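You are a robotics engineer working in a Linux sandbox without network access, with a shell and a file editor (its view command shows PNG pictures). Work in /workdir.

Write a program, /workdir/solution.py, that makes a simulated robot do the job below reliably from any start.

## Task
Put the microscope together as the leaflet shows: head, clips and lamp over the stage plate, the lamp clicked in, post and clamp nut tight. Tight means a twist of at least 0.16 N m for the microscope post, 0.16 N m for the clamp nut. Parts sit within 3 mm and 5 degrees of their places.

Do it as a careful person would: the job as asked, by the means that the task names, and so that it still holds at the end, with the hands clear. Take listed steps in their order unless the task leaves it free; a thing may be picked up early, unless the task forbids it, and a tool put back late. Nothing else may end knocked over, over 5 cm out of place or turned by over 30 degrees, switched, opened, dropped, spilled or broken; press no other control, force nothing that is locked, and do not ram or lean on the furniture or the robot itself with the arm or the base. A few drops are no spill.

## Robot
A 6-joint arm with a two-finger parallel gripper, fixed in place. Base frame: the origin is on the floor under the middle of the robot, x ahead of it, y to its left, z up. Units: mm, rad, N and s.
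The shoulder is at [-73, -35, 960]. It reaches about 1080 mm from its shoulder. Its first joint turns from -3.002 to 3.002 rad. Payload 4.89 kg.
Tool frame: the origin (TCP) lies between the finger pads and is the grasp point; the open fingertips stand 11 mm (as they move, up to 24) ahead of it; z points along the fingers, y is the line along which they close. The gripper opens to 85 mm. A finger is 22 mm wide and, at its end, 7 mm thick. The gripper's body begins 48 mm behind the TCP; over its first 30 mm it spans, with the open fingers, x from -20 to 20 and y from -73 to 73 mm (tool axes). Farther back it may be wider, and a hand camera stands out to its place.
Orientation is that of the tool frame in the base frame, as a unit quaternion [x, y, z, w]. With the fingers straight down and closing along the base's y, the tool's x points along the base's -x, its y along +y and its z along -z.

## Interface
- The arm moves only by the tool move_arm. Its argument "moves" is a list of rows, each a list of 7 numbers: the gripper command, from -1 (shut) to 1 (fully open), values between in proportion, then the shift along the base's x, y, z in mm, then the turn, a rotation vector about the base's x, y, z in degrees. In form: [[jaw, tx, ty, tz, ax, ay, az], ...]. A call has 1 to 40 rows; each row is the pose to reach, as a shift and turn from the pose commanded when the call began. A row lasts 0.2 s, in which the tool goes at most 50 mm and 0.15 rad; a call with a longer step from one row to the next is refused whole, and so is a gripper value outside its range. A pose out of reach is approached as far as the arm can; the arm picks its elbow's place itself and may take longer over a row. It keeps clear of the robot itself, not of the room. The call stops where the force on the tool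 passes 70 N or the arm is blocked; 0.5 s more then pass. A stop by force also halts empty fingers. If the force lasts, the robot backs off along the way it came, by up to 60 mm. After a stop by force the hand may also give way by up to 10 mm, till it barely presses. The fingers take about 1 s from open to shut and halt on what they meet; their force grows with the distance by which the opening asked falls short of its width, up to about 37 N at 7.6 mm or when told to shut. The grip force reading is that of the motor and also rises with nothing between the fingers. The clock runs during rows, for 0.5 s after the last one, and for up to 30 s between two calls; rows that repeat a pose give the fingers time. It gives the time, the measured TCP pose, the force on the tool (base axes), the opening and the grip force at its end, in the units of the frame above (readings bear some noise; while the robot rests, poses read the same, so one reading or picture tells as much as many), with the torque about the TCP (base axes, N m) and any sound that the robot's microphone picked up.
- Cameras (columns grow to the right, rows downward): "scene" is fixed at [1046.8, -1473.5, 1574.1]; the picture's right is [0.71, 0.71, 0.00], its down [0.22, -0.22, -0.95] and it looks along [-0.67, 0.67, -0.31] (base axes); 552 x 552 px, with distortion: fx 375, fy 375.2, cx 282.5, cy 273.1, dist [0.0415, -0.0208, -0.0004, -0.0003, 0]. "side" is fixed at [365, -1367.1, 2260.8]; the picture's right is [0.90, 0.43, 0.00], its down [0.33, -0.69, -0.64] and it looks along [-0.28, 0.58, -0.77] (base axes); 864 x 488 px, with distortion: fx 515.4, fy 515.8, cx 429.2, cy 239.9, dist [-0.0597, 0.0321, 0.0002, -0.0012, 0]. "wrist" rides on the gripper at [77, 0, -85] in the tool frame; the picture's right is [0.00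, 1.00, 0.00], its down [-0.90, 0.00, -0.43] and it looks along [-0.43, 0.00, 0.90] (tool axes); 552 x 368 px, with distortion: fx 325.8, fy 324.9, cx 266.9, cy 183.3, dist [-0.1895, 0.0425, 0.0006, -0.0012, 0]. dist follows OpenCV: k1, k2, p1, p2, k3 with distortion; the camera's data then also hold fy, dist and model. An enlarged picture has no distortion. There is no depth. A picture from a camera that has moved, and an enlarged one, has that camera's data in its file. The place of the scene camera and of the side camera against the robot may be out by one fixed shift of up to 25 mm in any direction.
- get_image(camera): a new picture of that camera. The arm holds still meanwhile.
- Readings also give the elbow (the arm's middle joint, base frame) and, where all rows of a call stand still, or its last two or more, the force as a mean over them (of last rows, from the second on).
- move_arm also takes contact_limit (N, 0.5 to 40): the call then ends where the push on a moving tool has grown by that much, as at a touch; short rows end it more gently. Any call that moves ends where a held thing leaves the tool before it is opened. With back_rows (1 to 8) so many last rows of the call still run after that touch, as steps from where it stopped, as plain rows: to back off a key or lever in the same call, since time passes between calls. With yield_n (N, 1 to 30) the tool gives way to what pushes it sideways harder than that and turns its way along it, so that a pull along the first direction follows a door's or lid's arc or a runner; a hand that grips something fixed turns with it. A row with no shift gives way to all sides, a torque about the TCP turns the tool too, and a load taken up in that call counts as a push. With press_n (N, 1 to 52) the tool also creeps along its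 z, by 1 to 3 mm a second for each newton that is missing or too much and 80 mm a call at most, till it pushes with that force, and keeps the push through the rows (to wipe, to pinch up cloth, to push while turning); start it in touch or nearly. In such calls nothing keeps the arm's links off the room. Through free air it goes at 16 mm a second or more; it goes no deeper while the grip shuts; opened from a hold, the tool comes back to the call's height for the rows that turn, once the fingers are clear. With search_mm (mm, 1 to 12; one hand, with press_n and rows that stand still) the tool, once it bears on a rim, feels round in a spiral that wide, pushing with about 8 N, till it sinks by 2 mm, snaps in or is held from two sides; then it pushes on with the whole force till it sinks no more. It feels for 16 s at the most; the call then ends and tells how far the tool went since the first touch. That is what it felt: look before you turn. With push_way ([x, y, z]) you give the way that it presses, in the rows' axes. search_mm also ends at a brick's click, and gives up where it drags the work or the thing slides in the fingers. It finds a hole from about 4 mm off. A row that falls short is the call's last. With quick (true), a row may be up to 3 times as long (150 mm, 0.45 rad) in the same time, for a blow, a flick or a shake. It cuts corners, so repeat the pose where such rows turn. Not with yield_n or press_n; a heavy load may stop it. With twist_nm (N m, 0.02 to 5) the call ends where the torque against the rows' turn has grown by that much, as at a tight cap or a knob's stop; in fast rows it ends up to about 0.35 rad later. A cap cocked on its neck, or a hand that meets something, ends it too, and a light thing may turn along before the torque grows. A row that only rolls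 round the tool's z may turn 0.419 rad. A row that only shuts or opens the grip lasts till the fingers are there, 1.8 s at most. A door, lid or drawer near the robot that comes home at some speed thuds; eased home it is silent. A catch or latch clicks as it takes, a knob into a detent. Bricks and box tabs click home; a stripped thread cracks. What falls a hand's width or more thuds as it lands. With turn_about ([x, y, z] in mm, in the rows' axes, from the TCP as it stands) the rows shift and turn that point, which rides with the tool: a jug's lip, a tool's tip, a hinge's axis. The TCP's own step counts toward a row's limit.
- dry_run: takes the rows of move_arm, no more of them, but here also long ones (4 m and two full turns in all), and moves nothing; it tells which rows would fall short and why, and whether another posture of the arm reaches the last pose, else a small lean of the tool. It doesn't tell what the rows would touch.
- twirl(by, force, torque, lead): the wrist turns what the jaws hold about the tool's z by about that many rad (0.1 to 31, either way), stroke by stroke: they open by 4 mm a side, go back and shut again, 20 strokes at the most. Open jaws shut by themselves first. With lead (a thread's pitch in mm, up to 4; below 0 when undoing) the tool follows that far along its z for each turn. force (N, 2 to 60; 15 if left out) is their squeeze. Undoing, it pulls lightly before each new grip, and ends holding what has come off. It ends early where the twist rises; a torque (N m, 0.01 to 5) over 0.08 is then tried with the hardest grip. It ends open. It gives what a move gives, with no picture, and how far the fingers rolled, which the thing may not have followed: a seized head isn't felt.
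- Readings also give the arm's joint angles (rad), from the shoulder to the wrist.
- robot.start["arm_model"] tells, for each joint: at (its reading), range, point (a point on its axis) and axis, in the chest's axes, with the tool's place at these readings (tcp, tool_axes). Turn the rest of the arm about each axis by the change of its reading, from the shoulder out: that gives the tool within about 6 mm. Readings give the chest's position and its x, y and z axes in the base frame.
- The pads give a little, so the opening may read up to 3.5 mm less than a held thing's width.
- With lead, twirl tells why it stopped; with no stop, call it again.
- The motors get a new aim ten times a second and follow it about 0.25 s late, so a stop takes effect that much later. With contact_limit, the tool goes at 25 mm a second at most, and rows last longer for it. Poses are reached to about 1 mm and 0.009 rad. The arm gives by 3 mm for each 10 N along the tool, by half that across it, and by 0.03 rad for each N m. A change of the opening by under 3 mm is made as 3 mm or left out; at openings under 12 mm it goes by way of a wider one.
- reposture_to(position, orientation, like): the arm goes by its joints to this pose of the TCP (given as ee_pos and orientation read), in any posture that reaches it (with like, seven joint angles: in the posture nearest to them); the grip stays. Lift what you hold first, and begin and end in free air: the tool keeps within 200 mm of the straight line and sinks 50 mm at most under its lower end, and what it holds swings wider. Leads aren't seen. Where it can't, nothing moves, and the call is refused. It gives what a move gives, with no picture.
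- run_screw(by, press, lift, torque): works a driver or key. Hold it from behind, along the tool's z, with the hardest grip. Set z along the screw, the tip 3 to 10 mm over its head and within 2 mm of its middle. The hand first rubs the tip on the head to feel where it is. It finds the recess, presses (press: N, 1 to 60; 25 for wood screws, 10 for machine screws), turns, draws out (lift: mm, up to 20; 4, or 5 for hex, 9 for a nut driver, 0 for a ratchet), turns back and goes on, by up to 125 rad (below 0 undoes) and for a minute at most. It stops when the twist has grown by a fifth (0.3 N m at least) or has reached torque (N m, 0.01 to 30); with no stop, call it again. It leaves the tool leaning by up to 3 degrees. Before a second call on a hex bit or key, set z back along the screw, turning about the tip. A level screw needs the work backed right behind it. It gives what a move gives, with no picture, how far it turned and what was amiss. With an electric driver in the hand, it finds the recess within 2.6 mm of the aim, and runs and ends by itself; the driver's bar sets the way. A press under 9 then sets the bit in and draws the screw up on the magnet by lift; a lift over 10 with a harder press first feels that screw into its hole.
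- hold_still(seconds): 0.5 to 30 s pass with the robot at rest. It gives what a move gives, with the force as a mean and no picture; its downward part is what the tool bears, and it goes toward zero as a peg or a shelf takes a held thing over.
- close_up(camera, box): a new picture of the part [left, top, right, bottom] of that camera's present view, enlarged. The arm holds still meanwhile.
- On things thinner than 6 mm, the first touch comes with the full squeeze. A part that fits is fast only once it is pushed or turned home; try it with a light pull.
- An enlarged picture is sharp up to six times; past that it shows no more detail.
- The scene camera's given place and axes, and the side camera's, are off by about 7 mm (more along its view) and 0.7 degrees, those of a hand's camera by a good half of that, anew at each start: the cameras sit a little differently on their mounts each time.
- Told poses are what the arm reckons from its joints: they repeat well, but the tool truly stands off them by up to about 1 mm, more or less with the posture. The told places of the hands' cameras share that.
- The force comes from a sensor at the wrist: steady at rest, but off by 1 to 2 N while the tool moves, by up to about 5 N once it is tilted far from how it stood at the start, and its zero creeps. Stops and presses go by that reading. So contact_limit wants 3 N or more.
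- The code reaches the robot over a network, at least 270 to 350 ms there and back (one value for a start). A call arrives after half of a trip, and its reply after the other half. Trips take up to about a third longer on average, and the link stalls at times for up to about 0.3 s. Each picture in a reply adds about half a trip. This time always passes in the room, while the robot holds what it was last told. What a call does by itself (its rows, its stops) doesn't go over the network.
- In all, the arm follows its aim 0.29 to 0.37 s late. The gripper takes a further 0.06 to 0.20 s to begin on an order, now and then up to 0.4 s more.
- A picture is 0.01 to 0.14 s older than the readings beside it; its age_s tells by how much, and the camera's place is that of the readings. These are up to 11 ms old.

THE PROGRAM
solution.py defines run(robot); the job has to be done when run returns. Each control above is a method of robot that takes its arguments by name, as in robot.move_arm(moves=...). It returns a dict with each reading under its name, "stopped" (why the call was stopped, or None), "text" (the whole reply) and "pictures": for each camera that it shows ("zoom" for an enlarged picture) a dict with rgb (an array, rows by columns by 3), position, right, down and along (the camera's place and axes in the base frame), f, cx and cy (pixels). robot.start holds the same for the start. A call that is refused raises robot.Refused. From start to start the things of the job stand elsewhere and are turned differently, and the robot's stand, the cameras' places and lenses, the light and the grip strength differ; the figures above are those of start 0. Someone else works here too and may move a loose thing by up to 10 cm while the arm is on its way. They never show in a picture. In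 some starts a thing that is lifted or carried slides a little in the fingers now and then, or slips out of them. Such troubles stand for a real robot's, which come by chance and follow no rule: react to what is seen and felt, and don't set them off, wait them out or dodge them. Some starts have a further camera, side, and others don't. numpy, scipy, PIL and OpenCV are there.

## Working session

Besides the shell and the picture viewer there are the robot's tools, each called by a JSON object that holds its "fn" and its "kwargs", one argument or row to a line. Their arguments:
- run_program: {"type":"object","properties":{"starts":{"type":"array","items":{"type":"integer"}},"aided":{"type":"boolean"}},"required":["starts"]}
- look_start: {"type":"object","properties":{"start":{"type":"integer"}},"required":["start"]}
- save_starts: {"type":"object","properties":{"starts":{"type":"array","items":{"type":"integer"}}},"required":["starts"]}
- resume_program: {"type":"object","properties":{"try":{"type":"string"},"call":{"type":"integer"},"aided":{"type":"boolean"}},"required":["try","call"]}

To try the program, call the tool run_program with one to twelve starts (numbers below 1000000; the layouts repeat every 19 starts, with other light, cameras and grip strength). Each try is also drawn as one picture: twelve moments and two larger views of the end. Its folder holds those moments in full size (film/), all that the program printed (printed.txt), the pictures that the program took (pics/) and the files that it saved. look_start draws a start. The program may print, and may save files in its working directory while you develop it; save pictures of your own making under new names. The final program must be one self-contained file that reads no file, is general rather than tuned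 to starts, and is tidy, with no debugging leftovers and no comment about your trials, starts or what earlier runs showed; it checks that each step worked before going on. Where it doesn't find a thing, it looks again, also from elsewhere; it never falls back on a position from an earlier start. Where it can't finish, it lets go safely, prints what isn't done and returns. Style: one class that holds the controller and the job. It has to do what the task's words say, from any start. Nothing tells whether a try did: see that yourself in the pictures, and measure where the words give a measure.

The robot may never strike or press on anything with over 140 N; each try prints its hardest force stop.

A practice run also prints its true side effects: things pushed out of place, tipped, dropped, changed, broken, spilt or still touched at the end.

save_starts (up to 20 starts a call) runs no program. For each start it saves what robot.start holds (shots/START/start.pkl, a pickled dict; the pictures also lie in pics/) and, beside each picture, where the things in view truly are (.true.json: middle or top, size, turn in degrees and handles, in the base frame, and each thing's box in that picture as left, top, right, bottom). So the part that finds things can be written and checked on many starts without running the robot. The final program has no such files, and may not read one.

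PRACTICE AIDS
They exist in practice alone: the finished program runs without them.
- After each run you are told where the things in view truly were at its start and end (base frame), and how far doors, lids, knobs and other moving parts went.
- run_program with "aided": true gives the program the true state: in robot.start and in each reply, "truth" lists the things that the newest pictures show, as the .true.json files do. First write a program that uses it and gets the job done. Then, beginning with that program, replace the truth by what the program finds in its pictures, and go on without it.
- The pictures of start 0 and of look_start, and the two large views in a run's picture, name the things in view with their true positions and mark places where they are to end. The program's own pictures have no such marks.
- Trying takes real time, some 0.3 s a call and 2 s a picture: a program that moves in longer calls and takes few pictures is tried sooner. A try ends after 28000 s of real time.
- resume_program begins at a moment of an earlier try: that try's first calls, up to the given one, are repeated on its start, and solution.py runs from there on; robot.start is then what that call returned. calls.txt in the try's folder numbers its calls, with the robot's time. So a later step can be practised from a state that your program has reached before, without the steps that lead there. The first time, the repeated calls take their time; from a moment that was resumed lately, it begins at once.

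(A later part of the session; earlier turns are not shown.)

```bash
cd /workdir/dev; cat ctl_5.py; cat dbg.py r0.py t.py vw.py lg.sh sm.sh ed.py
```

```text
    # ---------------------------------------------------------------- handling

    def portrait(self, kind, T):
        return self.picture(apply(T, MIDDLES[kind]), RADII[kind] + 8)

    def in_hand(self, enough):
        """The held part's pose in the tool as a picture shows it, and how much of its outline was seen."""
        kind = kind_of(self.held)
        view = self.portrait(kind, self.tool @ self.grasp)
        pads = pose((tip(self.width) - 6) * Z)
        sag = -self.tool[2, :3] * [1, 0, 1]
        others = self.shapes_near(self.tool[:3, 3], 130, [self.held])
        best = (self.grasp, -1.0)
        for slide, turn in itertools.product((0, 4, 8, 13, -4, 19), (0, 10, -10, 22, -22, 40, -40)):
            guess = self.tool @ pose(slide * sag) @ pads @ pose(R=rot(Y, turn)) @ inv(pads) @ self.grasp
            T, support = fit(SHAPES[kind], guess, [view], others, slack=(3, 0.3, 3, 0.7, 7, 2), axes=self.tool[:3, :3],
                             pivot=apply(inv(self.grasp), pads[:3, 3]), wobble=0.01)[:2]
            if support > best[1] + 0.03:
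                best = (inv(self.tool) @ T, support)
            if best[1] > enough:
                break
        return best

    def check_grasp(self):
        """Looks whether the held part has slid in the fingers, and allows for that."""
        before, support_before = self.seen_grasp
        now, support = self.in_hand(support_before - 0.12)
        distance, angle = apart(kind_of(self.held), now, before)
        self.note('grasp', self.held, support, now, before)
        if support < 0.3:
            raise Trouble('it does not lie in the fingers as it should')
        if distance > 1.2 or angle > 2.5:
            self.grasp, self.seen_grasp = now @ inv(before) @ self.grasp, (now, support)

    def pick(self, move):
        """Grips a part, after a last look at it from just before the fingers."""
        name, kind = move['name'], kind_of(move['name'])
        self.set_jaws(move['width'] + 2 * move['take_play'])
        start = self.backed(move['take'] @ move['G'])
        self.travel(start)
        view = self.portrait(kind, move['take'])
        T, support = self.refine(name, move['take'], [view], (1.5, 1, 0.6, 0.4))
        self.note('before', name, support, T)
        blockers = self.shapes_near(self.middle(name), 110, [name])
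        in_sight = np.mean(cast(blockers, view['T'][:3, 3], self.cloud(name)[::10])[0] > 0.99) > 0.6
        if in_sight and (support < 0.4 or apart(kind, T, move['take'])[0] > 4.5):
            raise Trouble('it has been moved')
        T = self.refine(name, move['take'], self.views[name] + [view], (1, 0.6, 0.4, 0.3))[0]
        grip = pose(apply(T, MIDDLES[kind]) - apply(move['take'], MIDDLES[kind])) @ move['take'] @ move['G']
        self.move(grip, step=10, contact_limit=6)
        self.note('down', name, 0, self.tool, grip)
        if np.linalg.norm(self.tool[:3, 3] - grip[:3, 3]) > 2.5:
            self.move(start, step=10)
            raise Trouble('the fingers met something on their way to it')
        self.set_jaws(0)
        if not -4 < self.width - move['width'] < 2:
            self.release(move['width'] + 2 * move['take_play'])
            raise Trouble('the fingers did not close on it as they should')
        self.held, self.held_width, self.free_force = name, self.width, self.force
        self.grasp = pose(-Y * (inv(self.tool) @ grip)[1, 3]) @ inv(self.tool) @ T
        self.seen_grasp = self.in_hand(0.55)
        self.note('shut', name, self.seen_grasp[1], self.seen_grasp[0], self.grasp)
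        if self.seen_grasp[1] < 0.5 or np.any(np.greater(apart(kind, self.seen_grasp[0], self.grasp), (2.5, 4))):
            self.seen_grasp = (self.grasp, 0.7)

    def lift(self, axis, height):
        if not self.move(pose(height * axis) @ self.tool, step=6, contact_limit=20):
            raise Trouble('it does not come free')

    def release(self, width):
        """Takes the load off what is held, opens to this width and backs away."""
        if self.held:
            self.move(pose(0.2 * (self.force - self.free_force)) @ self.tool, settle=1)
            self.shift(self.held, self.tool @ self.grasp)
            self.held = None
        self.set_jaws(width)
        self.move(self.backed(self.tool), step=12)

    def left(self, place, axis):
        """How far the held part still is above this place."""
        return ((self.tool @ self.grasp)[:3, 3] - place[:3, 3]) @ axis

    def lower(self, place, axis, depth, short=0.0, base=None):
        """Brings the held part over place and down along axis till it is no more than short above it."""
        if base:
            in_base = inv(self.things[base]) @ place
        self.travel(pose((depth + 20) * axis) @ place @ inv(self.grasp))
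        for search in (3, 5, 7):
            self.check_grasp()
            if base:
                if not self.base_stands(base):
                    raise Trouble(f'the {base} has been moved')
                place = self.things[base] @ in_base
            self.free_force = self.force
            end = place @ inv(self.grasp)
            way = self.between(self.tool, pose((depth + 14) * axis) @ end, 5)
            self.follow(way + self.between(way[-1], pose(-(1 if base else 4) * axis) @ end, 5), contact_limit=5)
            self.note('touch', self.held, self.left(place, axis), self.tool @ self.grasp, place)
            if depth and self.left(place, axis) > short + (1.8 if short or depth < 5 else 3):
                self.press(axis, 8, search_mm=search)
                self.note('felt', self.held, self.left(place, axis), self.tool @ self.grasp, place)
            if self.left(place, axis) < short + (3 if depth else 6):
                return
            self.lift(axis, depth + 20 - self.left(place, axis))
        raise Trouble('it does not go into its place')

    def straighten(self, goal):
        """Turns the held part in its seat, about the upright through its origin, till it points like goal."""
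        T = self.tool @ self.grasp
        turn = pose(T[:3, 3], rotvec(Z * turn_between(T, goal)[2])) @ pose(-T[:3, 3])
        self.move(turn @ self.tool, step=1, turn=0.015)
        self.note('turned', self.held, 0, self.tool @ self.grasp, goal)

    def click_in(self):
        for force in (26, 36):
            if 'lamp' not in self.fastened:
                self.press(Z, force)
                self.note('pressed', 'lamp', self.left(self.goal('lamp'), Z), self.tool @ self.grasp, self.goal('lamp'))

    def screw_in(self, name, width):
        """Turns a part that stands on its thread till the twist rises to the torque for a tight fit."""
        goal, axis = self.goal(name), self.goal(name)[:3, 2]
        self.things[name], self.held = self.tool @ self.grasp, None
        along = goal[:3, 3] + axis * ((self.tool[:3, 3] - goal[:3, 3]) @ axis)
        centred = pose(along, swing(self.tool[:3, 2], -axis) @ self.tool[:3, :3])
        if np.linalg.norm(along - self.tool[:3, 3]) > 2 or self.tool[:3, 2] @ -axis < np.cos(np.radians(2)):
            self.set_jaws(width)
            self.move(centred, step=3)
        for _ in range(7):
            self.command(self.robot.twirl, by=31, force=20, torque=TIGHT, lead=PITCH)
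            self.jaw = self.width / 42.5 - 1
            self.note('twirl', name, self.left(goal, axis), self.tool, centred)
            if 'torque asked' in self.reply['text']:
                self.fastened.add(name)
                break
        if name == 'post' and name in self.fastened:
            self.move(pose([*centred[:2, 3], self.tool[2, 3]], centred[:3, :3]))
            self.set_jaws(0)
            self.move(self.tool @ pose(R=rot(Z, 20)), turn=0.025, twist_nm=FIRM)
            self.note('firm', name, self.reply['wrist_torque'][2], self.tool, centred)
        self.things[name] = goal

    def flip(self, start):
        """Rights a clip that hangs leaf down in the fingers by drawing the leaf's tip over the tray."""
        self.travel(pose(12 * Z) @ start @ inv(self.grasp))
        self.check_grasp()
        knob = 6 * Z
        level = start[:3, :3] @ rot(X, -FLIP_ANGLE)
        first = start @ inv(self.grasp)
        upright = turn_between(pose(), pose(R=swing(first[:3, 2], -Z)))
        stops = [first]
        for angle in np.linspace(FLIP_ANGLE, 16, 18):
            height = -((CLOUDS['clip'] - knob) @ rot(X, angle).T)[:, 2].min()
            drawn = 56 * (np.cos(np.radians(angle)) - np.cos(np.radians(FLIP_ANGLE)))
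            centre = np.r_[(apply(start, knob) + drawn * level[:, 1])[:2], self.floor + 3.5 + height]
            R = rotvec(upright * np.clip((48 - angle) / 28, 0, 1)) @ first[:3, :3]
            stops.append(pose(centre, R) @ pose(-apply(self.grasp, knob)))
        self.free_force = self.force
        self.follow([T for a, b in zip([self.tool] + stops, stops) for T in self.between(a, b, 5, 0.07)], contact_limit=18)
        self.note('flipped', self.held, 0, self.tool, stops[-1])
        self.grasp = inv(self.tool) @ pose(centre, level @ rot(X, 16)) @ pose(-knob)

    # ---------------------------------------------------------------- the job

    def carry(self, move, engaged):
        """Lifts the part just gripped and brings it to where the move puts it."""
        name, aim = move['name'], move['aim']
        base, _, depth = STEPS[name]
        self.lift(self.goal(name)[:3, 2] if engaged else Z, depth + 10 if engaged else 18)
        if aim == 'goal':
            place = pose(-PLATE_DROP * Z * (name == 'plate')) @ move['put']
            self.lower(place, place[:3, 2], depth, SHORT.get(name, 0), base)
        elif aim == 'flip':
            self.flip(move['put'])
        else:
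            self.lower(move['put'], Z, depth * (aim == 'holder'))

    def advance(self, wanted):
        """Makes the next move toward fitting a part; returns the name of the part that was handled."""
        move = self.plan(wanted, pose(PLATE_DROP * Z * (wanted == 'plate')) @ self.goal(wanted))
        name = move['name']
        engaged = self.engaged(name)
        in_seat = move['aim'] == 'goal' and (engaged if name in FASTENED else self.seated(name))
        self.corrections[name] = min(3, self.corrections[name] + (engaged and name not in FASTENED))
        width = move['width'] + 2 * move['put_play']
        self.note('plan', move)
        self.pick(move)
        try:
            if not in_seat:
                self.carry(move, engaged)
            elif name not in SCREWED:
                self.straighten(self.goal(name))
        except Trouble:
            self.put_back(move, in_seat)
            raise
        if name == 'lamp' and in_seat:
            self.click_in()
        elif name in SCREWED and move['aim'] == 'goal':
            self.screw_in(name, width)
        elif name == 'arm' and 'nut' in self.done:
            self.fastened.remove('nut')
            self.done.remove('nut')
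        self.release(width)
        return name

    def put_back(self, move, in_seat):
        """Sets what is still held down where it was taken from, or failing that below the hand."""
        if self.held and not in_seat:
            try:
                self.travel(pose(35 * Z) @ move['take'] @ inv(self.grasp))
            except Trouble:
                if not self.held:
                    return
            self.free_force = self.force
            self.move(pose(-Z * (self.tool[2, 3] - self.floor)) @ self.tool, step=5, contact_limit=5)
        if self.held:
            self.release(move['width'] + 2 * move['take_play'])

    def install(self, name):
        """Works on one step of the leaflet till pictures show it done; returns the counts of moves and mishaps."""
        moves = mishaps = 0
        reviewed = name not in self.things or self.engaged(name)
        while moves < 10 and mishaps < 8:
            try:
                if not reviewed:
                    reviewed = True
                    self.review(name)
                self.locate(name)
                if self.sits(name):
                    self.done.append(name)
                    return moves, mishaps
                if mishaps:
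                    self.check_foot()
                if STEPS[name][0] != 'foot':
                    self.measure(STEPS[name][0])
                handled = self.advance(name)
                moves += 1
                if handled != name:
                    self.locate(handled)
            except Trouble as trouble:
                print(f'{name}: {trouble}')
                mishaps += 3 if 'found' in str(trouble) else 1
        raise Trouble(f'the {name} could not be fitted')

    def find_work(self):
        for _ in range(3):
            foot = self.search_foot()
            if foot is not None:
                self.things['foot'] = foot
                if self.calibrate():
                    self.survey()
                    return
                self.camera_error = pose()
        raise Trouble('the microscope foot cannot be found')

    def assemble(self):
        """Takes the leaflet's steps in their order, and goes back to any that an inspection calls into doubt."""
        for _ in range(3 * len(STEPS)):
            name = next((name for name in STEPS if name not in self.done), None)
            if name is None:
                return
            self.note('step', name)
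            moves, mishaps = self.install(name)
            if mishaps or moves and (name in ('nut', 'head') or len(self.done) == len(STEPS)):
                self.inspect()
        raise Trouble('the parts do not stay in their places')

    def run(self):
        try:
            if not self.things:
                self.find_work()
            self.assemble()
            print('The microscope is assembled.')
        except Trouble as trouble:
            print(f'Stopped: {trouble}. Not done: {", ".join(name for name in STEPS if name not in self.done)}.')
        self.move(self.raised(self.tool, self.floor + 350))


import pickle, os, glob, time
np.set_printoptions(suppress=True, precision=1, linewidth=220)
_STD = ('time_s','ee_pos','orientation','contact_force','wrist_torque','gripper_width','grasp_force','joint angles','elbow','chest position','chest axes',"joints allow a turn about the tool's z of", 'truth', 'mean force')
_LOG = open('log.txt', 'w', buffering=1); _print = print
def print(*a):
    _print(*a, file=_LOG)
    if not str(a[0]).lstrip().startswith(('[', '==')): _print(*a)
class Count:
    def __init__(s, r): s.r = r; s.n = 0; s.start = r.start; s.Refused = r.Refused
    def __getattr__(s, k):
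        f = getattr(s.r, k)
        def g(**kw):
            s.n += 1
            try: return f(**kw)
            except s.Refused as e:
                print(f'[{s.n}] REFUSED', k, e); raise
        return g
def rel(A, B):
    D = inv(A) @ B
    return f'{D[:3,3]} {np.degrees(turn_between(pose(), D))}'
class Dbg(MicroscopeJob):
    tag = ''
    def __init__(s, robot, state=None):
        robot = Count(robot)
        if state is None: super().__init__(robot)
        else:
            d = pickle.load(open(state, 'rb')); s.robot = robot; robot.n = d.pop('n'); reply = d.pop('reply')
            s.corrections = dict.fromkeys(STEPS, 0); s.__dict__.update(d); s.views = {}; MicroscopeJob.take(s, reply)
    def save(s, t):
        d = {k: v for k, v in s.__dict__.items() if k not in ('robot', 'views')}; d['n'] = s.robot.n; d['reply'] = {k: v for k, v in s.reply.items() if k != 'pictures'}
        pickle.dump(d, open(f's{s.robot.n:03d}.pkl', 'wb')); print(f'== [{s.robot.n}] t={s.reply["time_s"]:.0f} {t}')
    def make_view(s, shot):
        v = super().make_view(shot)
        pickle.dump(dict(pic=shot, p=s.tool[:3,3], R=s.tool[:3,:3], q=None, w=s.width, err=s.camera_error, things=dict(s.things), held=s.held, grasp=s.grasp, white=s.white, done=list(s.done), floor=s.floor), open(f'v{s.robot.n:03d}{s.tag}.pkl','wb'))
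        return v
    def take(s, reply):
        super().take(reply)
        ex = [x for x in reply['text'].split('\n') if x.split(':')[0] not in _STD and 'changed by as much as was asked' not in x]
        if ex and getattr(s.robot, 'n', 0): print(f'   [{s.robot.n}] w={s.width} F={s.force}', ' | '.join(ex)[:300])
    def note(s, what, name, *a):
        n = s.robot.n
        if what == 'step': s.tag = '_' + name.replace(' ', ''); return s.save(name)
        if what == 'plan':
            g = name; lean = [np.degrees(np.arccos(min(1, -(P @ g['G'])[2,2]))) for P in (g['take'], g['put'])]
            return print(f'[{n}] plan', g['name'], g['aim'], 'cost %.1f lean (%.0f %.0f) w %.0f held %.1f play %s %s' % (g['cost'], *lean, g['width'], .5*np.sum(g['strip'] < g['depth']-.7), g['take_play'], g['put_play']))
        v, T = a[:2]
        if T is None: return print(f'[{n}]', what, name, 'none')
        if len(a) > 2:
            ref = a[2]
            if what in ('grasp', 'shut'):
                m = MIDDLES[kind_of(name)]; txt = f'{apply(T, m) - apply(ref, m)} {np.degrees(turn_between(ref, T))} w={s.width}'
            else: txt = rel(ref, T) + f' F={s.force}'
        else:
            txt = (rel(s.things[name], T) if name in s.things else '') + f' at {apply(T, MIDDLES[kind_of(name)])} tilt {np.degrees(np.arccos(min(1, T[2,2]))):.0f}'
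            if what == 'inspect' or what == 'measure' and s.engaged(name): txt = 'GOAL ' + rel(s.goal(name), T)
        print(f'[{n}] {what} {name} {v:.2f}', txt)


def run(robot):
    Dbg(robot).run()
from core import *
import pickle, glob, time
np.set_printoptions(suppress=True,precision=2,linewidth=200)
class R: start=pickle.load(open('/workdir/shots/0/start.pkl','rb'))
def job(): return MicroscopeJob(R)
def ld(j,f,err=False):
    d=pickle.load(open(f,'rb')); j.tool=pose(d['p'],d['R']); j.width=d['w']
    if err: j.camera_error=d['err']
    v=MicroscopeJob.make_view(j,d['pic']); v['rgb']=d['pic']['rgb']; v['ee']=j.tool; v['name']=f.split('/')[-1][:-4]; v['truth']=d.get('truth'); return v
def draw(view,shapes,others=[],sc=1,gap=1.5,im=None,col=(255,0,0)):
    im=cv2.resize(view['rgb'],None,fx=sc,fy=sc,interpolation=cv2.INTER_CUBIC) if im is None else im[::-1,::-1].copy()
    if shapes:
        P,uv,n=seen_edges(view,shapes,others,gap)
        for u in uv: cv2.circle(im,tuple(np.round(((u+.5)*sc-.5)*16).astype(int)),9,col,-1,cv2.LINE_AA,4)
    return im[::-1,::-1]
def sheet(ims,out='/workdir/pics/m1.png',n=3,sc=1):
    H=max(i.shape[0] for i in ims);W=max(i.shape[1] for i in ims)
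    M=np.zeros((H*((len(ims)+n-1)//n),W*n,3),np.uint8)
    for k,i in enumerate(ims): M[k//n*H:k//n*H+i.shape[0],k%n*W:k%n*W+i.shape[1]]=i
    cv2.imwrite(out,cv2.resize(M[...,::-1],None,fx=sc,fy=sc,interpolation=cv2.INTER_AREA))
def lab(im,t):
    im=im.copy(); cv2.putText(im,str(t),(4,18),0,0.6,(255,255,0),2); return im
def yaw(T): return np.degrees(np.arctan2(T[1,0],T[0,0]))
FOOT={0:(286,696),1:(251,661),11:(251,661),2:(357,555),3:(357,555),4:(357,626),7:(357,626),5:(322,661),10:(322,661),14:(322,661),6:(545,290),8:(322,590),9:(322,732),12:(251,590),15:(251,590),13:(286,555),16:(595,340)}
def true_foot(n): n%=19; return pose([*FOOT[n],762],rot(Z,-90 if n in (6,16) else -45))
import json
def truth(n):
    out=[]
    for f in glob.glob(f'/workdir/shots/{n%19}/pics/*.true.json'):
        for x in json.load(open(f))['things']:
            if not any(o['name']==x['name'] and o['centre']==x['centre'] for o in out): out.append(x)
    return out
def cal(j,n,run='008'):
    j.camera_error=pose()
    vs=[ld(j,f) for f in sorted(glob.glob(f'/workdir/runs/{run}_start{n}/v*_F.pkl'))]
    T,s,cam,sh=fit(SHAPES['foot'],true_foot(n),vs,reaches=(12,8,5,3,2,1.2,.8,.5,.3,.3),slack=(20,20,20,.01,.01,5),camera=pose())
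    j.camera_error=cam; j.foot=T
    return T
def views(j,n,tag,run='008'): return [ld(j,f) for f in sorted(glob.glob(f'/workdir/runs/{run}_start{n}/v*_{tag}.pkl'))]
def setup(j,n,run='008'):
    F=cal(j,n,run); j.things={'foot':F}; j.floor=F[2,3]-22
    P=apply(F,[[45,-40,0],[-45,-40,0],[-40,40,0],[0,25,0],[35,50,0]])
    j.white=np.median([sample(v['image'],project(v,P)[None])[0] for v in views(j,n,'F',run)],axis=(0,1))/[1,.97,.88]
    j.log=[]
    return F
from t import *
import sys
j=job(); ims=[]
d=sys.argv[1]; ov=sys.argv[2]=='1'
for a in sys.argv[3:]:
  for f in sorted(glob.glob(f'/workdir/runs/{d}/v{a}*.pkl')):
    D=pickle.load(open(f,'rb')); v=ld(j,f,True); th=dict(D['things'])
    if D['held']: th[D['held']]=j.tool@D['grasp']
    sh=[s for k,T in th.items() for s in placed(SHAPES[kind_of(k)],T)]
    ims.append(lab(draw(v,sh if ov else None,v['hand'],gap=2),v['name']))
sheet(ims,n=3 if len(ims)!=4 else 2,sc=1 if len(ims)<10 else 0.8)
# lg.sh rundir [from-pattern] : condensed log
f=/workdir/runs/$1/log.txt
grep -v "\] \(before\|base\|down\|shut\|grasp\|plan\) \|went since\|fingers rolled" $f | cut -c1-${2:-130}
# sm.sh run-prefix : troubles and notable lines
for d in /workdir/runs/$1*; do echo "#### $(basename $d)"; grep -v "^   \[\|\] \(before\|base\|down\|shut\|grasp\|measure\|touch\|felt\|twirl\|inspect\|survey\|pressed\|foot\|flipped\) \|^== \|plan [a-z 0-9]* goal" $d/log.txt | cut -c1-120 | head -${2:-25}; grep "left the tool\|thud\|crack\|blocked\|force" $d/log.txt | cut -c1-160 | head -5;  grep "^== " $d/log.txt | awk '{printf "%s%s%s ", $4,$5,$2} END {print ""}'; done
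def sub(f,*pairs):
    s=open(f).read()
    for a,b in pairs:
        assert s.count(a)==1,(f,a,s.count(a))
        s=s.replace(a,b)
    open(f,'w').write(s)
```

```bash
cd /workdir/dev; ls /workdir/runs | tail -40; for s in 47 53 43; do echo "#### $s"; sh lg.sh 021_start$s 150 | sed -n 12,40p; done
```

```text
002_start0
003_start0
004_start0
006_start2
007_start0
007_start1
008_start0
008_start1
008_start11
008_start15
008_start16
008_start3
008_start5
008_start6
008_start7
008_start9
009_start2
010_start2
011_start2
012_start2
013_start2
014_start1
014_start11
015_start1
015_start19
015_start28
015_start35
016_start28
017_start28
018_start28
019_start28
020_start28
021_start38
021_start39
021_start43
021_start47
021_start53
021_start54
#### 47
== [30] t=65 plate
[36] measure plate 0.81 [-0.7  0.1  1.2] [-0.1 -0.2 -0.1] at [229.5 859.4 755.2] tilt 0
[47] touch plate 1.87 [ 0.1 -0.1  1.9] [0.3 0.1 0.1] F=[-0.5  0.1  1.9]
[54] measure plate 0.79 GOAL [ 0.3 -0.5  0.9] [ 2.8 -1.7 97.1]
plate: there is no way to grip it
[58] measure plate 0.84 GOAL [ 0.3 -0.4  0.6] [ 2.8 -1.  97.2]
[62] foot foot 0.98 [ 0. -0. -0.] [ 0.5 -0.1  0. ] at [321.4 732.1 758.9] tilt 0
plate: there is no way to grip it
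[66] measure plate 0.86 GOAL [ 0.4 -0.5  0.5] [ 2.7 -1.4 97.2]
[70] foot foot 0.98 [-0.1  0.1 -0. ] [ 0.5 -0.1  0. ] at [321.4 732.2 758.9] tilt 0
plate: there is no way to grip it
[74] measure plate 0.85 GOAL [ 0.5 -0.5  0.5] [ 2.7 -1.1 97.2]
[78] foot foot 0.98 [-0.2 -0.2 -0. ] [ 0.5 -0.1 -0. ] at [321.1 732.1 758.9] tilt 0
plate: there is no way to grip it
[82] measure plate 0.87 GOAL [ 0.5 -0.5  0.6] [ 2.7 -1.2 97.2]
[86] foot foot 0.99 [ 0.1 -0.3 -0. ] [ 0.5 -0.1 -0. ] at [321.3 731.8 758.9] tilt 0
plate: there is no way to grip it
[90] measure plate 0.78 GOAL [ 0.1 -0.7  1.1] [ 1.9 -1.6 97.1]
[94] foot foot 0.98 [-0.1 -0.1 -0. ] [ 0.5 -0.1 -0.1] at [321.3 732.1 758.9] tilt 0
plate: there is no way to grip it
[98] measure plate 0.82 GOAL [ 0.1 -0.7  0.9] [ 2.2 -1.9 97.1]
[102] foot foot 0.98 [-0.6 -0.1 -0. ] [ 0.5 -0.1 -0.1] at [321.  732.5 758.9] tilt 0
plate: there is no way to grip it
[106] measure plate 0.82 GOAL [ 0.2 -0.6  0.7] [ 2.8 -1.8 97.2]
[110] foot foot 0.98 [-0.1 -0.2 -0. ] [ 0.5 -0.1 -0.1] at [321.3 732.  758.9] tilt 0
plate: there is no way to grip it
Stopped: the plate could not be fitted. Not done: plate, clip 1, clip 2, lamp, post, ring, arm, nut, head, eyepiece 1, eyepiece 2.
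#### 53
== [30] t=66 plate
[36] measure plate 0.81 [-0.9  1.5 -1.9] [-0.   0.2 -0. ] at [159.  718.5 754.6] tilt 0
[47] touch plate 2.18 [-0.3 -0.3  2.2] [ 0.2 -0.3  0. ] F=[0.7 0.2 1.2]
[54] measure plate 0.81 GOAL [ 0.6 -0.4  1. ] [  2.8  -2.3 107.9]
plate: there is no way to grip it
[58] measure plate 0.81 GOAL [ 0.6 -0.3  1.1] [  2.7  -2.3 107.9]
[62] foot foot 0.98 [-0.3 -0.   0. ] [ 0.6 -0.5 -0.1] at [251.1 591.3 758.4] tilt 0
plate: there is no way to grip it
[66] measure plate 0.81 GOAL [ 0.5 -0.4  0.9] [  2.7  -2.3 107.9]
[70] foot foot 0.97 [-0.5 -0.1  0. ] [ 0.6 -0.5 -0.1] at [250.9 591.3 758.4] tilt 0
plate: there is no way to grip it
[74] measure plate 0.81 GOAL [ 0.9 -0.5  1.3] [  2.4  -2.4 107.9]
[78] foot foot 0.98 [-0.1  0.3  0. ] [ 0.6 -0.5 -0.2] at [251.5 591.3 758.4] tilt 0
plate: there is no way to grip it
[82] measure plate 0.84 GOAL [ 0.6 -0.3  0.6] [  2.8  -2.4 107.9]
[86] foot foot 0.98 [-0.1 -0.2  0. ] [ 0.6 -0.5 -0.1] at [251.1 591.  758.4] tilt 0
plate: there is no way to grip it
[90] measure plate 0.82 GOAL [ 0.6 -0.5  0.9] [  2.7  -2.4 107.9]
[94] foot foot 0.97 [-0.1 -0.1  0. ] [ 0.6 -0.5 -0.1] at [251.1 591.  758.4] tilt 0
plate: there is no way to grip it
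[98] measure plate 0.83 GOAL [ 0.5 -0.4  0.9] [  2.7  -2.4 107.9]
[102] foot foot 0.97 [ 0.1 -0.1  0. ] [ 0.6 -0.5 -0.1] at [251.3 590.9 758.4] tilt 0
plate: there is no way to grip it
[106] measure plate 0.81 GOAL [ 0.6 -0.5  1.1] [  2.4  -2.3 107.9]
[110] foot foot 0.98 [0.3 0.5 0. ] [ 0.6 -0.5 -0.1] at [251.9 591.2 758.4] tilt 0
plate: there is no way to grip it
Stopped: the plate could not be fitted. Not done: plate, clip 1, clip 2, lamp, post, ring, arm, nut, head, eyepiece 1, eyepiece 2.
#### 43
== [30] t=66 plate
[36] measure plate 0.83 [ 0.5 -0.1  0.2] [-0.1  0.2  0.1] at [232.2 797.3 754.4] tilt 0
[47] touch plate 2.71 [-0.   0.7  2.7] [-0.1 -0.3  0. ] F=[-1.4  1.2  0.8]
[48] felt plate 2.90 [-0.5 -0.3  2.9] [ 0.1 -0.9  1.3] F=[-0.7  2.1  0.2]
[55] measure plate 0.85 GOAL [ 0.4 -0.5  0.7] [ 2.3 -1.2 98.7]
plate: there is no way to grip it
[59] measure plate 0.84 GOAL [ 0.5 -0.6  0.8] [ 2.3 -1.9 98.6]
[63] foot foot 0.98 [-0.1 -0.  -0. ] [ 0.2  0.  -0. ] at [321.6 661.5 758.1] tilt 0
plate: there is no way to grip it
[67] measure plate 0.80 GOAL [ 0.6 -0.8  0.6] [ 2.2 -0.8 98.7]
[71] foot foot 0.98 [0.3 0.  0. ] [ 0.2  0.  -0. ] at [321.8 661.3 758.1] tilt 0
plate: there is no way to grip it
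[75] measure plate 0.84 GOAL [ 0.5 -0.7  0.6] [ 2.2 -1.1 98.7]
[79] foot foot 0.98 [0.5 0.  0. ] [ 0.2  0.  -0. ] at [322.  661.1 758.1] tilt 0
plate: there is no way to grip it
[83] measure plate 0.86 GOAL [ 0.6 -0.6  0.7] [ 2.3 -1.5 98.6]
[87] foot foot 0.98 [0.2 0.  0. ] [ 0.2  0.  -0. ] at [321.8 661.3 758.1] tilt 0
plate: there is no way to grip it
[91] measure plate 0.83 GOAL [ 0.7 -0.7  0.5] [ 2.2 -1.1 98.7]
[95] foot foot 0.99 [-0.2 -0.2  0. ] [0.2 0.  0. ] at [321.3 661.5 758.1] tilt 0
plate: there is no way to grip it
[99] measure plate 0.84 GOAL [ 0.6 -0.8  0.7] [ 2.3 -1.2 98.7]
[103] foot foot 0.98 [ 0.2 -0.1  0. ] [ 0.2  0.  -0. ] at [321.7 661.3 758.1] tilt 0
plate: there is no way to grip it
[107] measure plate 0.82 GOAL [ 0.6 -0.5  0.5] [ 2.4 -1.3 98.6]
[111] foot foot 0.99 [-0. -0.  0.] [ 0.2  0.  -0.1] at [321.6 661.5 758.1] tilt 0
plate: there is no way to grip it
Stopped: the plate could not be fitted. Not done: plate, clip 1, clip 2, lamp, post, ring, arm, nut, head, eyepiece 1, eyepiece 2.
```

```bash
cd /workdir/dev; for s in 38 39 54; do echo "#### $s"; grep "inspect\|^==\|^[a-zA-Z]" /workdir/runs/021_start$s/log.txt | cut -c1-110 | head -70; done
```

```text
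#### 38
== [30] t=64 plate
plate: the fingers did not close on it as they should
[74] inspect plate 0.73 GOAL [ 0.8 -0.9  0.4] [  2.5  -0.9 118.3]
== [74] t=180 plate
== [78] t=187 clip 1
== [102] t=234 clip 2
== [126] t=283 lamp
== [191] t=432 post
== [219] t=594 ring
== [244] t=653 arm
== [269] t=714 nut
[306] inspect plate 0.79 GOAL [ 3.4  0.5 -0.1] [ -1.6  -4.  117.9]
[306] inspect clip 1 0.43 GOAL [-1.   0.9  2.4] [ 0.9  7.3 -0.3]
[306] inspect clip 2 0.39 GOAL [-1.1  0.2  2.2] [-1.  -0.3 -0.6]
[306] inspect lamp 0.65 GOAL [1.1 2.5 1.5] [ 0.1  0.7 -1.8]
[306] inspect post 0.59 GOAL [1.5 3.1 0.8] [4.7 0.6 0. ]
[306] inspect ring 0.44 GOAL [-1.  -3.1  2.7] [-4.8  2.  96. ]
[306] inspect arm 0.25 GOAL [ 2.8  0.5 -0.2] [0.5 1.2 1. ]
[306] inspect nut 0.85 GOAL [2.9 0.1 0. ] [-1.4  1.   0.2]
== [306] t=962 plate
plate: there is no way to grip it
plate: there is no way to grip it
plate: there is no way to grip it
plate: there is no way to grip it
plate: there is no way to grip it
[354] inspect clip 2 0.71 GOAL [-0.9 -0.2 -0.8] [-3.5  4.7  0.6]
[354] inspect lamp 0.58 GOAL [-0.2 -0.3  0.3] [-0.5  0.9  2.8]
[354] inspect nut 0.90 GOAL [ 0.4 -0.  -0.1] [ 0.  -0.9 -0.1]
[354] inspect plate 0.78 GOAL [ 0.6 -0.3 -0.2] [  3.9   0.2 118.6]
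== [354] t=1091 plate
== [358] t=1101 clip 1
== [362] t=1110 clip 2
== [366] t=1118 post
== [370] t=1128 ring
ring: there is no way to grip it
[386] inspect lamp 0.73 GOAL [-0.1 -0.3  0.7] [-0.5  0.4 -0.7]
[386] inspect nut 0.88 GOAL [ 0.2 -0.2 -0.1] [-0.4 -0.3  0. ]
[386] inspect plate 0.82 GOAL [ 0.6 -0.3 -0.3] [  3.5  -0.5 118.8]
[386] inspect clip 1 0.74 GOAL [ 0.  -0.3  0.9] [-0.4 -1.9 -0.2]
[386] inspect clip 2 0.80 GOAL [-0.7  0.3  0.7] [-0.8  4.8  0.2]
[386] inspect post 0.62 GOAL [0.1 0.1 0.5] [ 0.3 -0.1 -0.2]
[386] inspect ring 0.80 GOAL [ 0.6 -0.2  0.5] [-0.8 -2.5 96.6]
== [386] t=1165 plate
== [390] t=1174 clip 2
== [394] t=1182 arm
== [412] t=1227 nut
[443] inspect lamp 0.72 GOAL [-0.  -0.2  0.9] [-0.9  0.5 -0.8]
[443] inspect clip 1 0.80 GOAL [ 0.1 -0.4  1.2] [-0.2 -1.3 -0. ]
[443] inspect post 0.78 GOAL [ 0.4 -0.4  0.5] [-1.1  0.4 -0.2]
[443] inspect ring 0.82 GOAL [ 0.8 -0.5  1. ] [-0.6 -3.2 96.6]
[443] inspect plate 0.70 GOAL [ 0.6 -0.9  0.6] [  1.6   1.1 118.8]
[443] inspect clip 2 0.72 GOAL [0.1 0.2 0.6] [-0.6 -0.4  0. ]
[443] inspect arm 0.33 GOAL [ 0.2 -0.1  0.8] [0.2 1.5 1.3]
[443] inspect nut 0.84 GOAL [ 0.3 -0.5 -0.2] [-1.2  0.5 -0.1]
== [443] t=1306 arm
== [461] t=1351 nut
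[486] inspect lamp 0.79 GOAL [0.2 0.1 0.1] [-0.1  0.4 -1.1]
[486] inspect clip 1 0.78 GOAL [ 0.4 -0.   1.2] [-0.3 -2.1 -0.4]
[486] inspect post 0.71 GOAL [0.6 0.  0.5] [-0.4  0.2 -0.2]
[486] inspect ring 0.91 GOAL [ 0.5 -0.6  0.3] [-0.8  1.4 96.4]
[486] inspect plate 0.78 GOAL [ 0.8 -0.5 -0.4] [ -0.4  -3.8 118.4]
[486] inspect clip 2 0.80 GOAL [-0.3  0.2  1.4] [0.1 1.2 0.6]
[486] inspect arm 0.73 GOAL [ 0.6  0.2 -0.3] [ 0.   0.4 -0.2]
[486] inspect nut 0.83 GOAL [ 0.3 -0.4 -0.5] [-1.6  0.9 -0.1]
== [486] t=1415 plate
plate: there is no way to grip it
plate: there is no way to grip it
plate: there is no way to grip it
plate: there is no way to grip it
plate: there is no way to grip it
#### 39
== [30] t=64 plate
plate: the fingers did not close on it as they should
plate: the fingers did not close on it as they should
plate: the fingers did not close on it as they should
plate: the fingers did not close on it as they should
[118] inspect plate 0.71 GOAL [-0.5 -1.   1. ] [  2.8  -0.2 113.1]
== [118] t=273 clip 1
== [142] t=321 clip 2
== [166] t=370 lamp
== [223] t=505 post
== [251] t=672 ring
== [275] t=725 arm
== [299] t=778 nut
[331] inspect plate 0.76 GOAL [-0.6 -0.6 -0.1] [  4.8   0.4 113.1]
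[331] inspect clip 1 0.88 GOAL [ 0.2 -0.8  0.9] [-1.2 -0.7  0.2]
[331] inspect clip 2 0.81 GOAL [-0.2 -0.2  0.8] [-1.3  1.7  0.1]
[331] inspect lamp 0.75 GOAL [-0.5 -0.6  0.7] [-0.9  0.6 -0.4]
[331] inspect post 0.77 GOAL [0.2 0.3 0.1] [0.2 0.  0. ]
[331] inspect ring 0.82 GOAL [0.3 0.1 0.7] [ 0.6 -3.5 93.2]
[331] inspect arm 0.35 GOAL [0.2 0.7 0.2] [0.8 1.7 0.5]
[331] inspect nut 0.88 GOAL [ 0.5  0.2 -0.5] [-0.2 -0.6  0. ]
== [331] t=1006 plate
plate: there is no way to grip it
plate: there is no way to grip it
[355] inspect clip 1 0.83 GOAL [ 0.1 -0.6  0.9] [-0.9 -1.7  0.3]
[355] inspect clip 2 0.79 GOAL [-0.2 -0.1  0.8] [-0.4  3.4 -0. ]
[355] inspect lamp 0.81 GOAL [-0.4 -0.1  0.2] [-0.2  0.6 -0.9]
[355] inspect post 0.90 GOAL [-0.1  0.1  0.1] [-0.1  0.3  0. ]
[355] inspect nut 0.89 GOAL [ 0.2  0.4 -0.5] [-0.4  0.1 -0. ]
[355] inspect plate 0.86 GOAL [-0.9 -0.8  0.2] [  0.2  -2.8 113.2]
== [355] t=1068 clip 2
== [359] t=1075 ring
== [363] t=1082 arm
== [381] t=1126 nut
[406] inspect clip 1 0.88 GOAL [ 0.1 -0.9  1.3] [-1.  -0.1  0.3]
[406] inspect lamp 0.83 GOAL [-0.4 -0.4  0.3] [-0.8  0.6 -0.4]
[406] inspect post 0.72 GOAL [-0.1 -0.   0.1] [ 1.  -0.2 -0. ]
[406] inspect plate 0.79 GOAL [-0.4 -0.7  0.1] [  3.9   0.5 113.2]
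[406] inspect clip 2 0.83 GOAL [-0.2 -0.1  1.1] [-0.4  1.1  0.3]
[406] inspect ring 0.85 GOAL [0.6 0.2 0.4] [-1.2 -4.8 93.7]
[406] inspect arm 0.76 GOAL [ 0.6  0.4 -0.6] [-0.2  0.5 -0.7]
[406] inspect nut 0.86 GOAL [ 0.6  0.3 -0.5] [ 0.4 -0.5  0. ]
== [406] t=1188 plate
== [410] t=1200 ring
== [414] t=1211 head
[450] inspect clip 1 0.82 GOAL [ 0.5 -0.2  0.8] [-0.   0.1  0.5]
[450] inspect lamp 0.84 GOAL [-0.7 -0.2 -0.4] [-0.3  1.1 -1.6]
[450] inspect post 0.84 GOAL [0.7 0.6 0.1] [ 0.7 -0.6 -0. ]
[450] inspect clip 2 0.80 GOAL [0.1 0.2 1.4] [0.1 1.6 0.1]
[450] inspect arm 0.72 GOAL [ 0.5  0.7 -0.6] [ 0.2  0.8 -0.7]
[450] inspect nut 0.85 GOAL [ 0.5  0.3 -0.6] [-1.1  0.6 -0.1]
[450] inspect plate 0.79 GOAL [-0.3 -1.   0.7] [  1.4   1.8 113.2]
[450] inspect ring 0.94 GOAL [0.1 0.4 1.2] [ 0.8  2.  93.1]
[450] inspect head 0.79 GOAL [ 0.7  0.1 -0.5] [ 0.  -0.3  0.1]
== [450] t=1291 eyepiece 1
eyepiece 1: it has been moved
[517] inspect clip 1 0.86 GOAL [ 0.7 -0.5  0.2] [-0.8 -0.1  0.2]
[517] inspect lamp 0.84 GOAL [-0.6 -0.5  0.2] [-0.9  1.  -1.1]
[517] inspect post 0.79 GOAL [1.1 0.8 0.1] [ 1. -1.  0.]
[517] inspect clip 2 0.85 GOAL [ 0.3 -0.2  1.2] [-0.6  0.6 -0.5]
[517] inspect arm 0.70 GOAL [ 0.2  0.7 -0.3] [ 0.4  1.1 -0.8]
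[517] inspect nut 0.86 GOAL [ 0.3  0.2 -0.7] [-1.4  1.3 -0.1]
[517] inspect plate 0.79 GOAL [-0.3 -0.9  0.4] [  1.    2.4 113.3]
[517] inspect ring 0.92 GOAL [-0.1  0.   0.2] [ 2.1  2.8 92.8]
[517] inspect head 0.74 GOAL [ 0.3  0.5 -0.6] [ 0.1 -0.3 -0.9]
[517] inspect eyepiece 1 0.81 GOAL [-0.5  0.3  0.3] [-0.3 -0.1 90.2]
== [517] t=1448 ring
== [521] t=1460 eyepiece 2
eyepiece 2: it slipped out of the fingers
eyepiece 2: there is no free way for the hand
#### 54
== [30] t=63 plate
plate: there is no way to grip it
plate: there is no way to grip it
plate: the fingers did not close on it as they should
plate: it slipped out of the fingers
[116] inspect plate 0.70 GOAL [-2.6 -0.6  0.2] [1.4 1.6 0.2]
== [116] t=281 clip 1
== [141] t=334 clip 2
== [166] t=388 lamp
== [249] t=593 post
== [278] t=766 ring
== [302] t=818 arm
arm: it does not come free
[357] inspect plate 0.46 GOAL [-1.7 -2.1  2.8] [ 1.3 -1.4 -0.2]
[357] inspect clip 1 0.57 GOAL [-3.5  1.   2.3] [1.6 7.3 0.4]
[357] inspect clip 2 0.41 GOAL [-3.8  0.8  1. ] [1.7 2.5 2.7]
[357] inspect lamp 0.46 GOAL [-2.2 -2.   0.5] [-1.7 -0.   5.4]
[357] inspect post 0.76 GOAL [0.  0.6 0. ] [ 0.1 -0.   0. ]
[357] inspect ring 0.84 GOAL [0.1 0.3 1.5] [  1.1   1.6 103.4]
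[357] inspect arm 0.74 GOAL [ 0.3  0.7 -0.1] [ 1.   0.1 -0.5]
== [357] t=940 clip 1
== [361] t=950 clip 2
== [365] t=958 nut
[399] inspect plate 0.68 GOAL [ 0.4 -0.  -0.4] [ 2.7 -2.6 -0.2]
[399] inspect lamp 0.38 GOAL [-1.5 -1.7  2.4] [ 4.3  2.1 -7.1]
[399] inspect post 0.84 GOAL [0.4 0.9 1.2] [ 1.  -0.2  0. ]
[399] inspect ring 0.88 GOAL [0.4 0.4 0.9] [ -0.1   0.7 103.5]
[399] inspect arm 0.26 GOAL [ 0.3  1.  -0.2] [ 0.5  1.1 -0.8]
[399] inspect clip 1 0.61 GOAL [ 0.4 -1.  -0.3] [-3.2  1.1  0.8]
[399] inspect clip 2 0.67 GOAL [-0.3  0.8  1.3] [1.7 2.3 2.6]
[399] inspect nut 0.82 GOAL [ 0.3  0.2 -0.3] [-1.4  0.5  0.1]
== [399] t=1193 plate
plate: there is no way to grip it
plate: there is no way to grip it
plate: there is no way to grip it
plate: there is no way to grip it
plate: there is no way to grip it
plate: there is no way to grip it
plate: there is no way to grip it
plate: there is no way to grip it
Stopped: the plate could not be fitted. Not done: plate, clip 1, clip 2, lamp, arm, head, eyepiece 1, eyepiece
```

```bash
cd /workdir/dev; sed -n '/^== \[191\]/,/^== \[306\]/p' /workdir/runs/021_start38/log.txt | cut -c1-170 | grep -v inspect; ls /workdir/runs/021_start38 | grep -v pkl
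```

```text
== [191] t=432 post
[197] measure post 0.80 [-0.3  0.9  0.2] [-0.1 -0.   0.4] at [139.9 888.8 810.1] tilt 0
[197] plan post goal cost 1.1 lean (0 0) w 20 held 31.5 play 6 6
[200] before post 0.79 [ 0.  -0.3 -0.4] [   0.1   -0.  -137.7] at [139.7 889.1 809.7] tilt 0
[201] down post 0.00 [-0.8 -0.4  0.3] [ 0.2 -0.2 -0.3] F=[0.1 0.6 0.2]
[203] shut post 0.72 [-0.4 -0.1  0.7] [-0.5  0.4 -0.2] w=20.0
[206] grasp post 0.79 [ 0.  -0.  -0.2] [ 0.  -0.2 -0. ] w=20.0
[207] base foot 0.96 [ 0.4 -0.1 -0. ] [0.  0.  0.1] at [286.3 696.8 758. ] tilt 0
[208] touch post 5.44 [-1.  -0.8  5.4] [-0.1  0.3  0.1] F=[-0.4  0.  -1.8]
   [209] w=30.8 F=[ 0.3  0.  -0.4] fingers rolled: 18.151 | strokes: 7
[209] twirl post 2.54 [0.5 0.2 2.9] [ -0.    0.6 140.1] F=[ 0.3  0.  -0.4]
   [210] w=30.8 F=[ 0.3 -0.3  0.1] fingers rolled: 6.65 | strokes: 5 | stopped: the twist at the wrist rose to the torque asked for
[210] twirl post 2.05 [ 0.6 -0.3  3.4] [-0.2  0.8  8.1] F=[ 0.3 -0.3  0.1]
   [213] w=19.6 F=[-0.1  0.1 -0.4] stopped in row 10: the torque grew by the amount asked; the commanded pose is now the measured one
[213] firm post -0.11 [-0.4 -0.4  3.5] [-0.2  0.  12.3] F=[-0.1  0.1 -0.4]
[219] measure post 0.76 GOAL [0.1 0.1 0.7] [ 0.3  0.1 -0. ]
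== [219] t=594 ring
[225] measure ring 0.85 [0.4 0.2 0.9] [-0.  0.  0.] at [ 88.4 841.4 750.1] tilt 0
[225] plan ring goal cost 3.2 lean (0 0) w 36 held 10.0 play 6 6
[228] before ring 0.87 [-0.  -0.1 -0.3] [ -0.1   0.1 125.3] at [ 88.3 841.4 749.8] tilt 0
[229] down ring 0.00 [0.3 0.5 0. ] [-0.  -0.1  0.4] F=[-0.8  0.4  0.4]
[231] shut ring 0.72 [ 0.2 -0.2  0.3] [ 0.2 -0.8  0.1] w=36.1
[234] grasp ring 0.72 [-0.3 -0.   0.4] [ 0.  -0.7  0. ] w=36.1
[235] base foot 0.94 [-0.1  0.   0. ] [ 0.  0. -0.] at [286.  697.3 758. ] tilt 0
[236] touch ring 48.40 [-0.1 -0.  48.4] [ 0.3 -0.1  0. ] F=[-0.8 -0.1 -0.6]
   [237] w=36.1 F=[0.2 2.1 0.4] the tool went since the first touch: [-0.3, -1.1, 0.1] | stopped in row 8: it sank and bears again, or is held from two sides; the command
[237] felt ring 1.00 [-0.6 -0.6  1. ] [ 0.4 -0.6  0.1] F=[0.2 2.1 0.4]
[244] measure ring 0.94 GOAL [ 0.5 -0.7  0.7] [-0.2  0.5 96.1]
== [244] t=653 arm
[250] measure arm 0.68 [0.3 0.7 0.2] [0.  0.1 0. ] at [ 45.  917.3 763.2] tilt 0
[250] plan arm goal cost 3.0 lean (15 15) w 67 held 8.5 play 6 6
[253] before arm 0.71 [ 0.3 -0.1  0.2] [-0.  0. -0.] at [ 45.2 917.  763.4] tilt 0
[254] down arm 0.00 [-0.   0.4  0.3] [ 0.   0.1 -0.3] F=[-0.1  0.5 -0.2]
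[256] shut arm 0.72 [ 0.  -0.5 -0. ] [-0.2 -0.2 -0.1] w=66.9
[259] grasp arm 0.73 [ 0. -0. -0.] [0.1 0.1 0.1] w=66.9
[260] base foot 0.81 [ 0.5 -0.3 -0. ] [ 0.  -0.   0.2] at [286.2 696.6 758. ] tilt 0
[261] touch arm 36.08 [ 0.4  0.1 36.1] [ 0.2 -0.3 -0.2] F=[ 0.1  1.2 -2.5]
   [262] w=66.9 F=[-0.3 -0.5 -1.1] the tool went since the first touch: [2.6, -1.0, -0.1] | stopped in row 8: it sank and bears again, or is held from two sides; the comm
[262] felt arm 0.16 [2.9 0.5 0.2] [ 0.1 -0.2  0.4] F=[-0.3 -0.5 -1.1]
[269] measure arm 0.72 GOAL [2.8 0.8 0. ] [1.2 0.4 0.7]
== [269] t=714 nut
[275] measure nut 0.84 [-0.   0.4 -0.6] [-0.1 -0.1  0. ] at [ 46.7 802.7 752.1] tilt 0
[275] plan nut goal cost 1.5 lean (0 0) w 30 held 12.0 play 6 6
[278] before nut 0.87 [-0.5  0.3  0.5] [  0.    0.1 156.2] at [ 47.  803.2 752.5] tilt 0
[279] down nut 0.00 [0.3 0.4 0.4] [-0.1  0.   0. ] F=[-0.7  0.3  0.1]
[281] shut nut 0.79 [ 0.3 -0.3 -0.4] [-0.1  0.6  0.1] w=29.3
[284] grasp nut 0.70 [-0.3 -0.   0.2] [-0.  -0.6 -0. ] w=29.3
[285] base foot 0.53 [-1.   0.6  0. ] [ 0.  -0.   0.3] at [285.8 698.3 758. ] tilt 0
[286] touch nut 10.92 [-0.3 -0.1 10.9] [ 0.1  0.  -0.1] F=[-0.5  0.6  0.6]
   [287] w=29.3 F=[-1.2 -1.1  1.3] the tool went since the first touch: [3.3, -1.1, -3.6] | stopped in row 8: it sank and bears again, or is held from two sides; the comm
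[287] felt nut 7.31 [ 0.7 -3.4  7.3] [-0.1  0.7 -0.1] F=[-1.2 -1.1  1.3]
   [290] w=44.0 F=[ 0.3  0.  -0.6] fingers rolled: 18.151 | strokes: 7
[290] twirl nut 4.91 [ 0.1 -3.3  2.4] [ -1.3   0.5 139.9] F=[ 0.3  0.  -0.6]
   [291] w=44.0 F=[0.1 0.1 0.6] fingers rolled: 15.708 | strokes: 6
[291] twirl nut 1.82 [ 0.2 -3.3  5.5] [ -0.3  -0.7 139.7] F=[0.1 0.1 0.6]
   [292] w=44.0 F=[0.1 0.1 0.1] fingers rolled: 5.306 | strokes: 4 | stopped: the twist at the wrist rose to the torque asked for
[292] twirl nut 0.82 [ 0.2 -3.3  6.5] [ 0.3 -0.7 64.5] F=[0.1 0.1 0.1]
[298] measure nut 0.78 GOAL [2.9 0.3 0.2] [1.4 0.1 0.1]
== [306] t=962 plate
calls.txt
film
film.png
log.txt
pics
printed.txt
solution.py
```

```bash
cd /workdir/dev; sed -n '/^== \[302\]/,/^== \[399\]/p' /workdir/runs/021_start54/log.txt | cut -c1-190 | grep -v inspect
```

```text
== [302] t=818 arm
[308] measure arm 0.74 [ 0.  -0.2  1.6] [-0.   0.2  0.1] at [579.1 660.1 763.1] tilt 0
[308] plan arm goal cost 1.7 lean (0 0) w 67 held 11.5 play 6 6
[311] before arm 0.74 [-0.9 -0.1  0. ] [-0.1 -0.1  0.1] at [579.1 661.  763.2] tilt 0
[312] down arm 0.00 [ 0.5 -0.  -0.4] [ 0.4 -0.1  0. ] F=[0.8 0.5 1.2]
[314] shut arm 0.75 [-0.6 -0.5 -0.4] [-0.2 -0.1 -0. ] w=66.8
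   [315] w=56.4 F=[ 0.4  0.6 -0.2] stopped in row 5: the held thing left the tool; the commanded pose is now the measured one
arm: it does not come free
[323] search arm 0.51  at [589.5 663.3 762. ] tilt 0
[327] measure arm 0.72 [-0.1 -0.   1.2] [-0.1  0.1  0.1] at [589.5 663.3 763.3] tilt 0
[331] foot foot 0.93 [0.4 0.2 0. ] [ 0.   0.  -0.1] at [593.2 334.6 758.4] tilt 0
[331] plan arm goal cost 1.7 lean (0 0) w 67 held 11.5 play 6 6
[334] before arm 0.73 [-1.   0.2 -0. ] [-0.  -0.1  0.1] at [589.8 664.2 763.3] tilt 0
[335] down arm 0.00 [ 0.2 -0.2  0.2] [-0.  -0.1  0.3] F=[0.4 0.9 0.3]
[337] shut arm 0.74 [-0.9 -0.4 -0.2] [-0.1 -0.   0.3] w=66.8
[340] grasp arm 0.81 [-0.  0.  0.] [-0.2  0.1  0.1] w=66.8
[341] base foot 0.91 [0.4 0.1 0. ] [-0. -0. -0.] at [593.2 334.6 758.4] tilt 0
[342] touch arm 0.09 [0.3 0.5 0.1] [ 0.5 -0.2 -0.3] F=[ 0.   1.4 -0.4]
[349] measure arm 0.71 GOAL [ 0.7  0.5 -0.1] [ 0.9 -0.1 -0.6]
== [357] t=940 clip 1
[361] measure clip 1 0.86 GOAL [ 0.3 -0.   1.1] [-1.4  0.4  1.3]
== [361] t=950 clip 2
[365] measure clip 2 0.74 GOAL [0.1 0.1 1. ] [-1.5  0.8  0.7]
== [365] t=958 nut
[369] measure nut 0.83 [ 0.5 -0.6  1.7] [ 0.2 -0.1 -0.3] at [502.7 575.1 752.7] tilt 0
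[369] plan nut goal cost 1.5 lean (0 0) w 30 held 12.5 play 6 6
[372] before nut 0.85 [ 0.9 -0.4 -0.2] [ -0.    0.1 -27.1] at [503.7 575.4 752.5] tilt 0
[373] down nut 0.00 [-0.  -0.3 -0.2] [-0.1 -0.1  0.3] F=[0.2 0.6 0.2]
[375] shut nut 0.67 [-0.3 -0.2 -0.1] [ 0.3 -4.9  0.2] w=29.2
[378] grasp nut 0.71 [ 0.  -0.2 -0.8] [-0.  -5.3 -0. ] w=29.2
[379] base foot 0.98 [-0.2  0.4  0. ] [-0.   0.  -0.1] at [593.5 335.2 758.4] tilt 0
[380] touch nut 7.65 [ 1.4 -0.3  7.6] [ 0.1 -0.1  0. ] F=[ 1.4  1.1 -0.8]
   [383] w=43.9 F=[0.5 0.6 0.3] fingers rolled: 18.151 | strokes: 7
[383] twirl nut 5.12 [-0.7  0.1  2.5] [  0.6  -0.3 139.6] F=[0.5 0.6 0.3]
   [384] w=44.4 F=[-0.1  0.6 -0.1] fingers rolled: 15.708 | strokes: 6
[384] twirl nut 2.62 [-0.7 -0.4  5. ] [  0.4   1.1 139.7] F=[-0.1  0.6 -0.1]
   [385] w=44.4 F=[0.  0.9 0. ] fingers rolled: 5.288 | strokes: 4 | stopped: the twist at the wrist rose to the torque asked for
[385] twirl nut 1.91 [-0.6 -0.4  5.7] [-0.6  0.8 59. ] F=[0.  0.9 0. ]
[391] measure nut 0.79 GOAL [-0.1  0.6  0.7] [ 1.7  0.2 -0. ]
== [399] t=1193 plate
```

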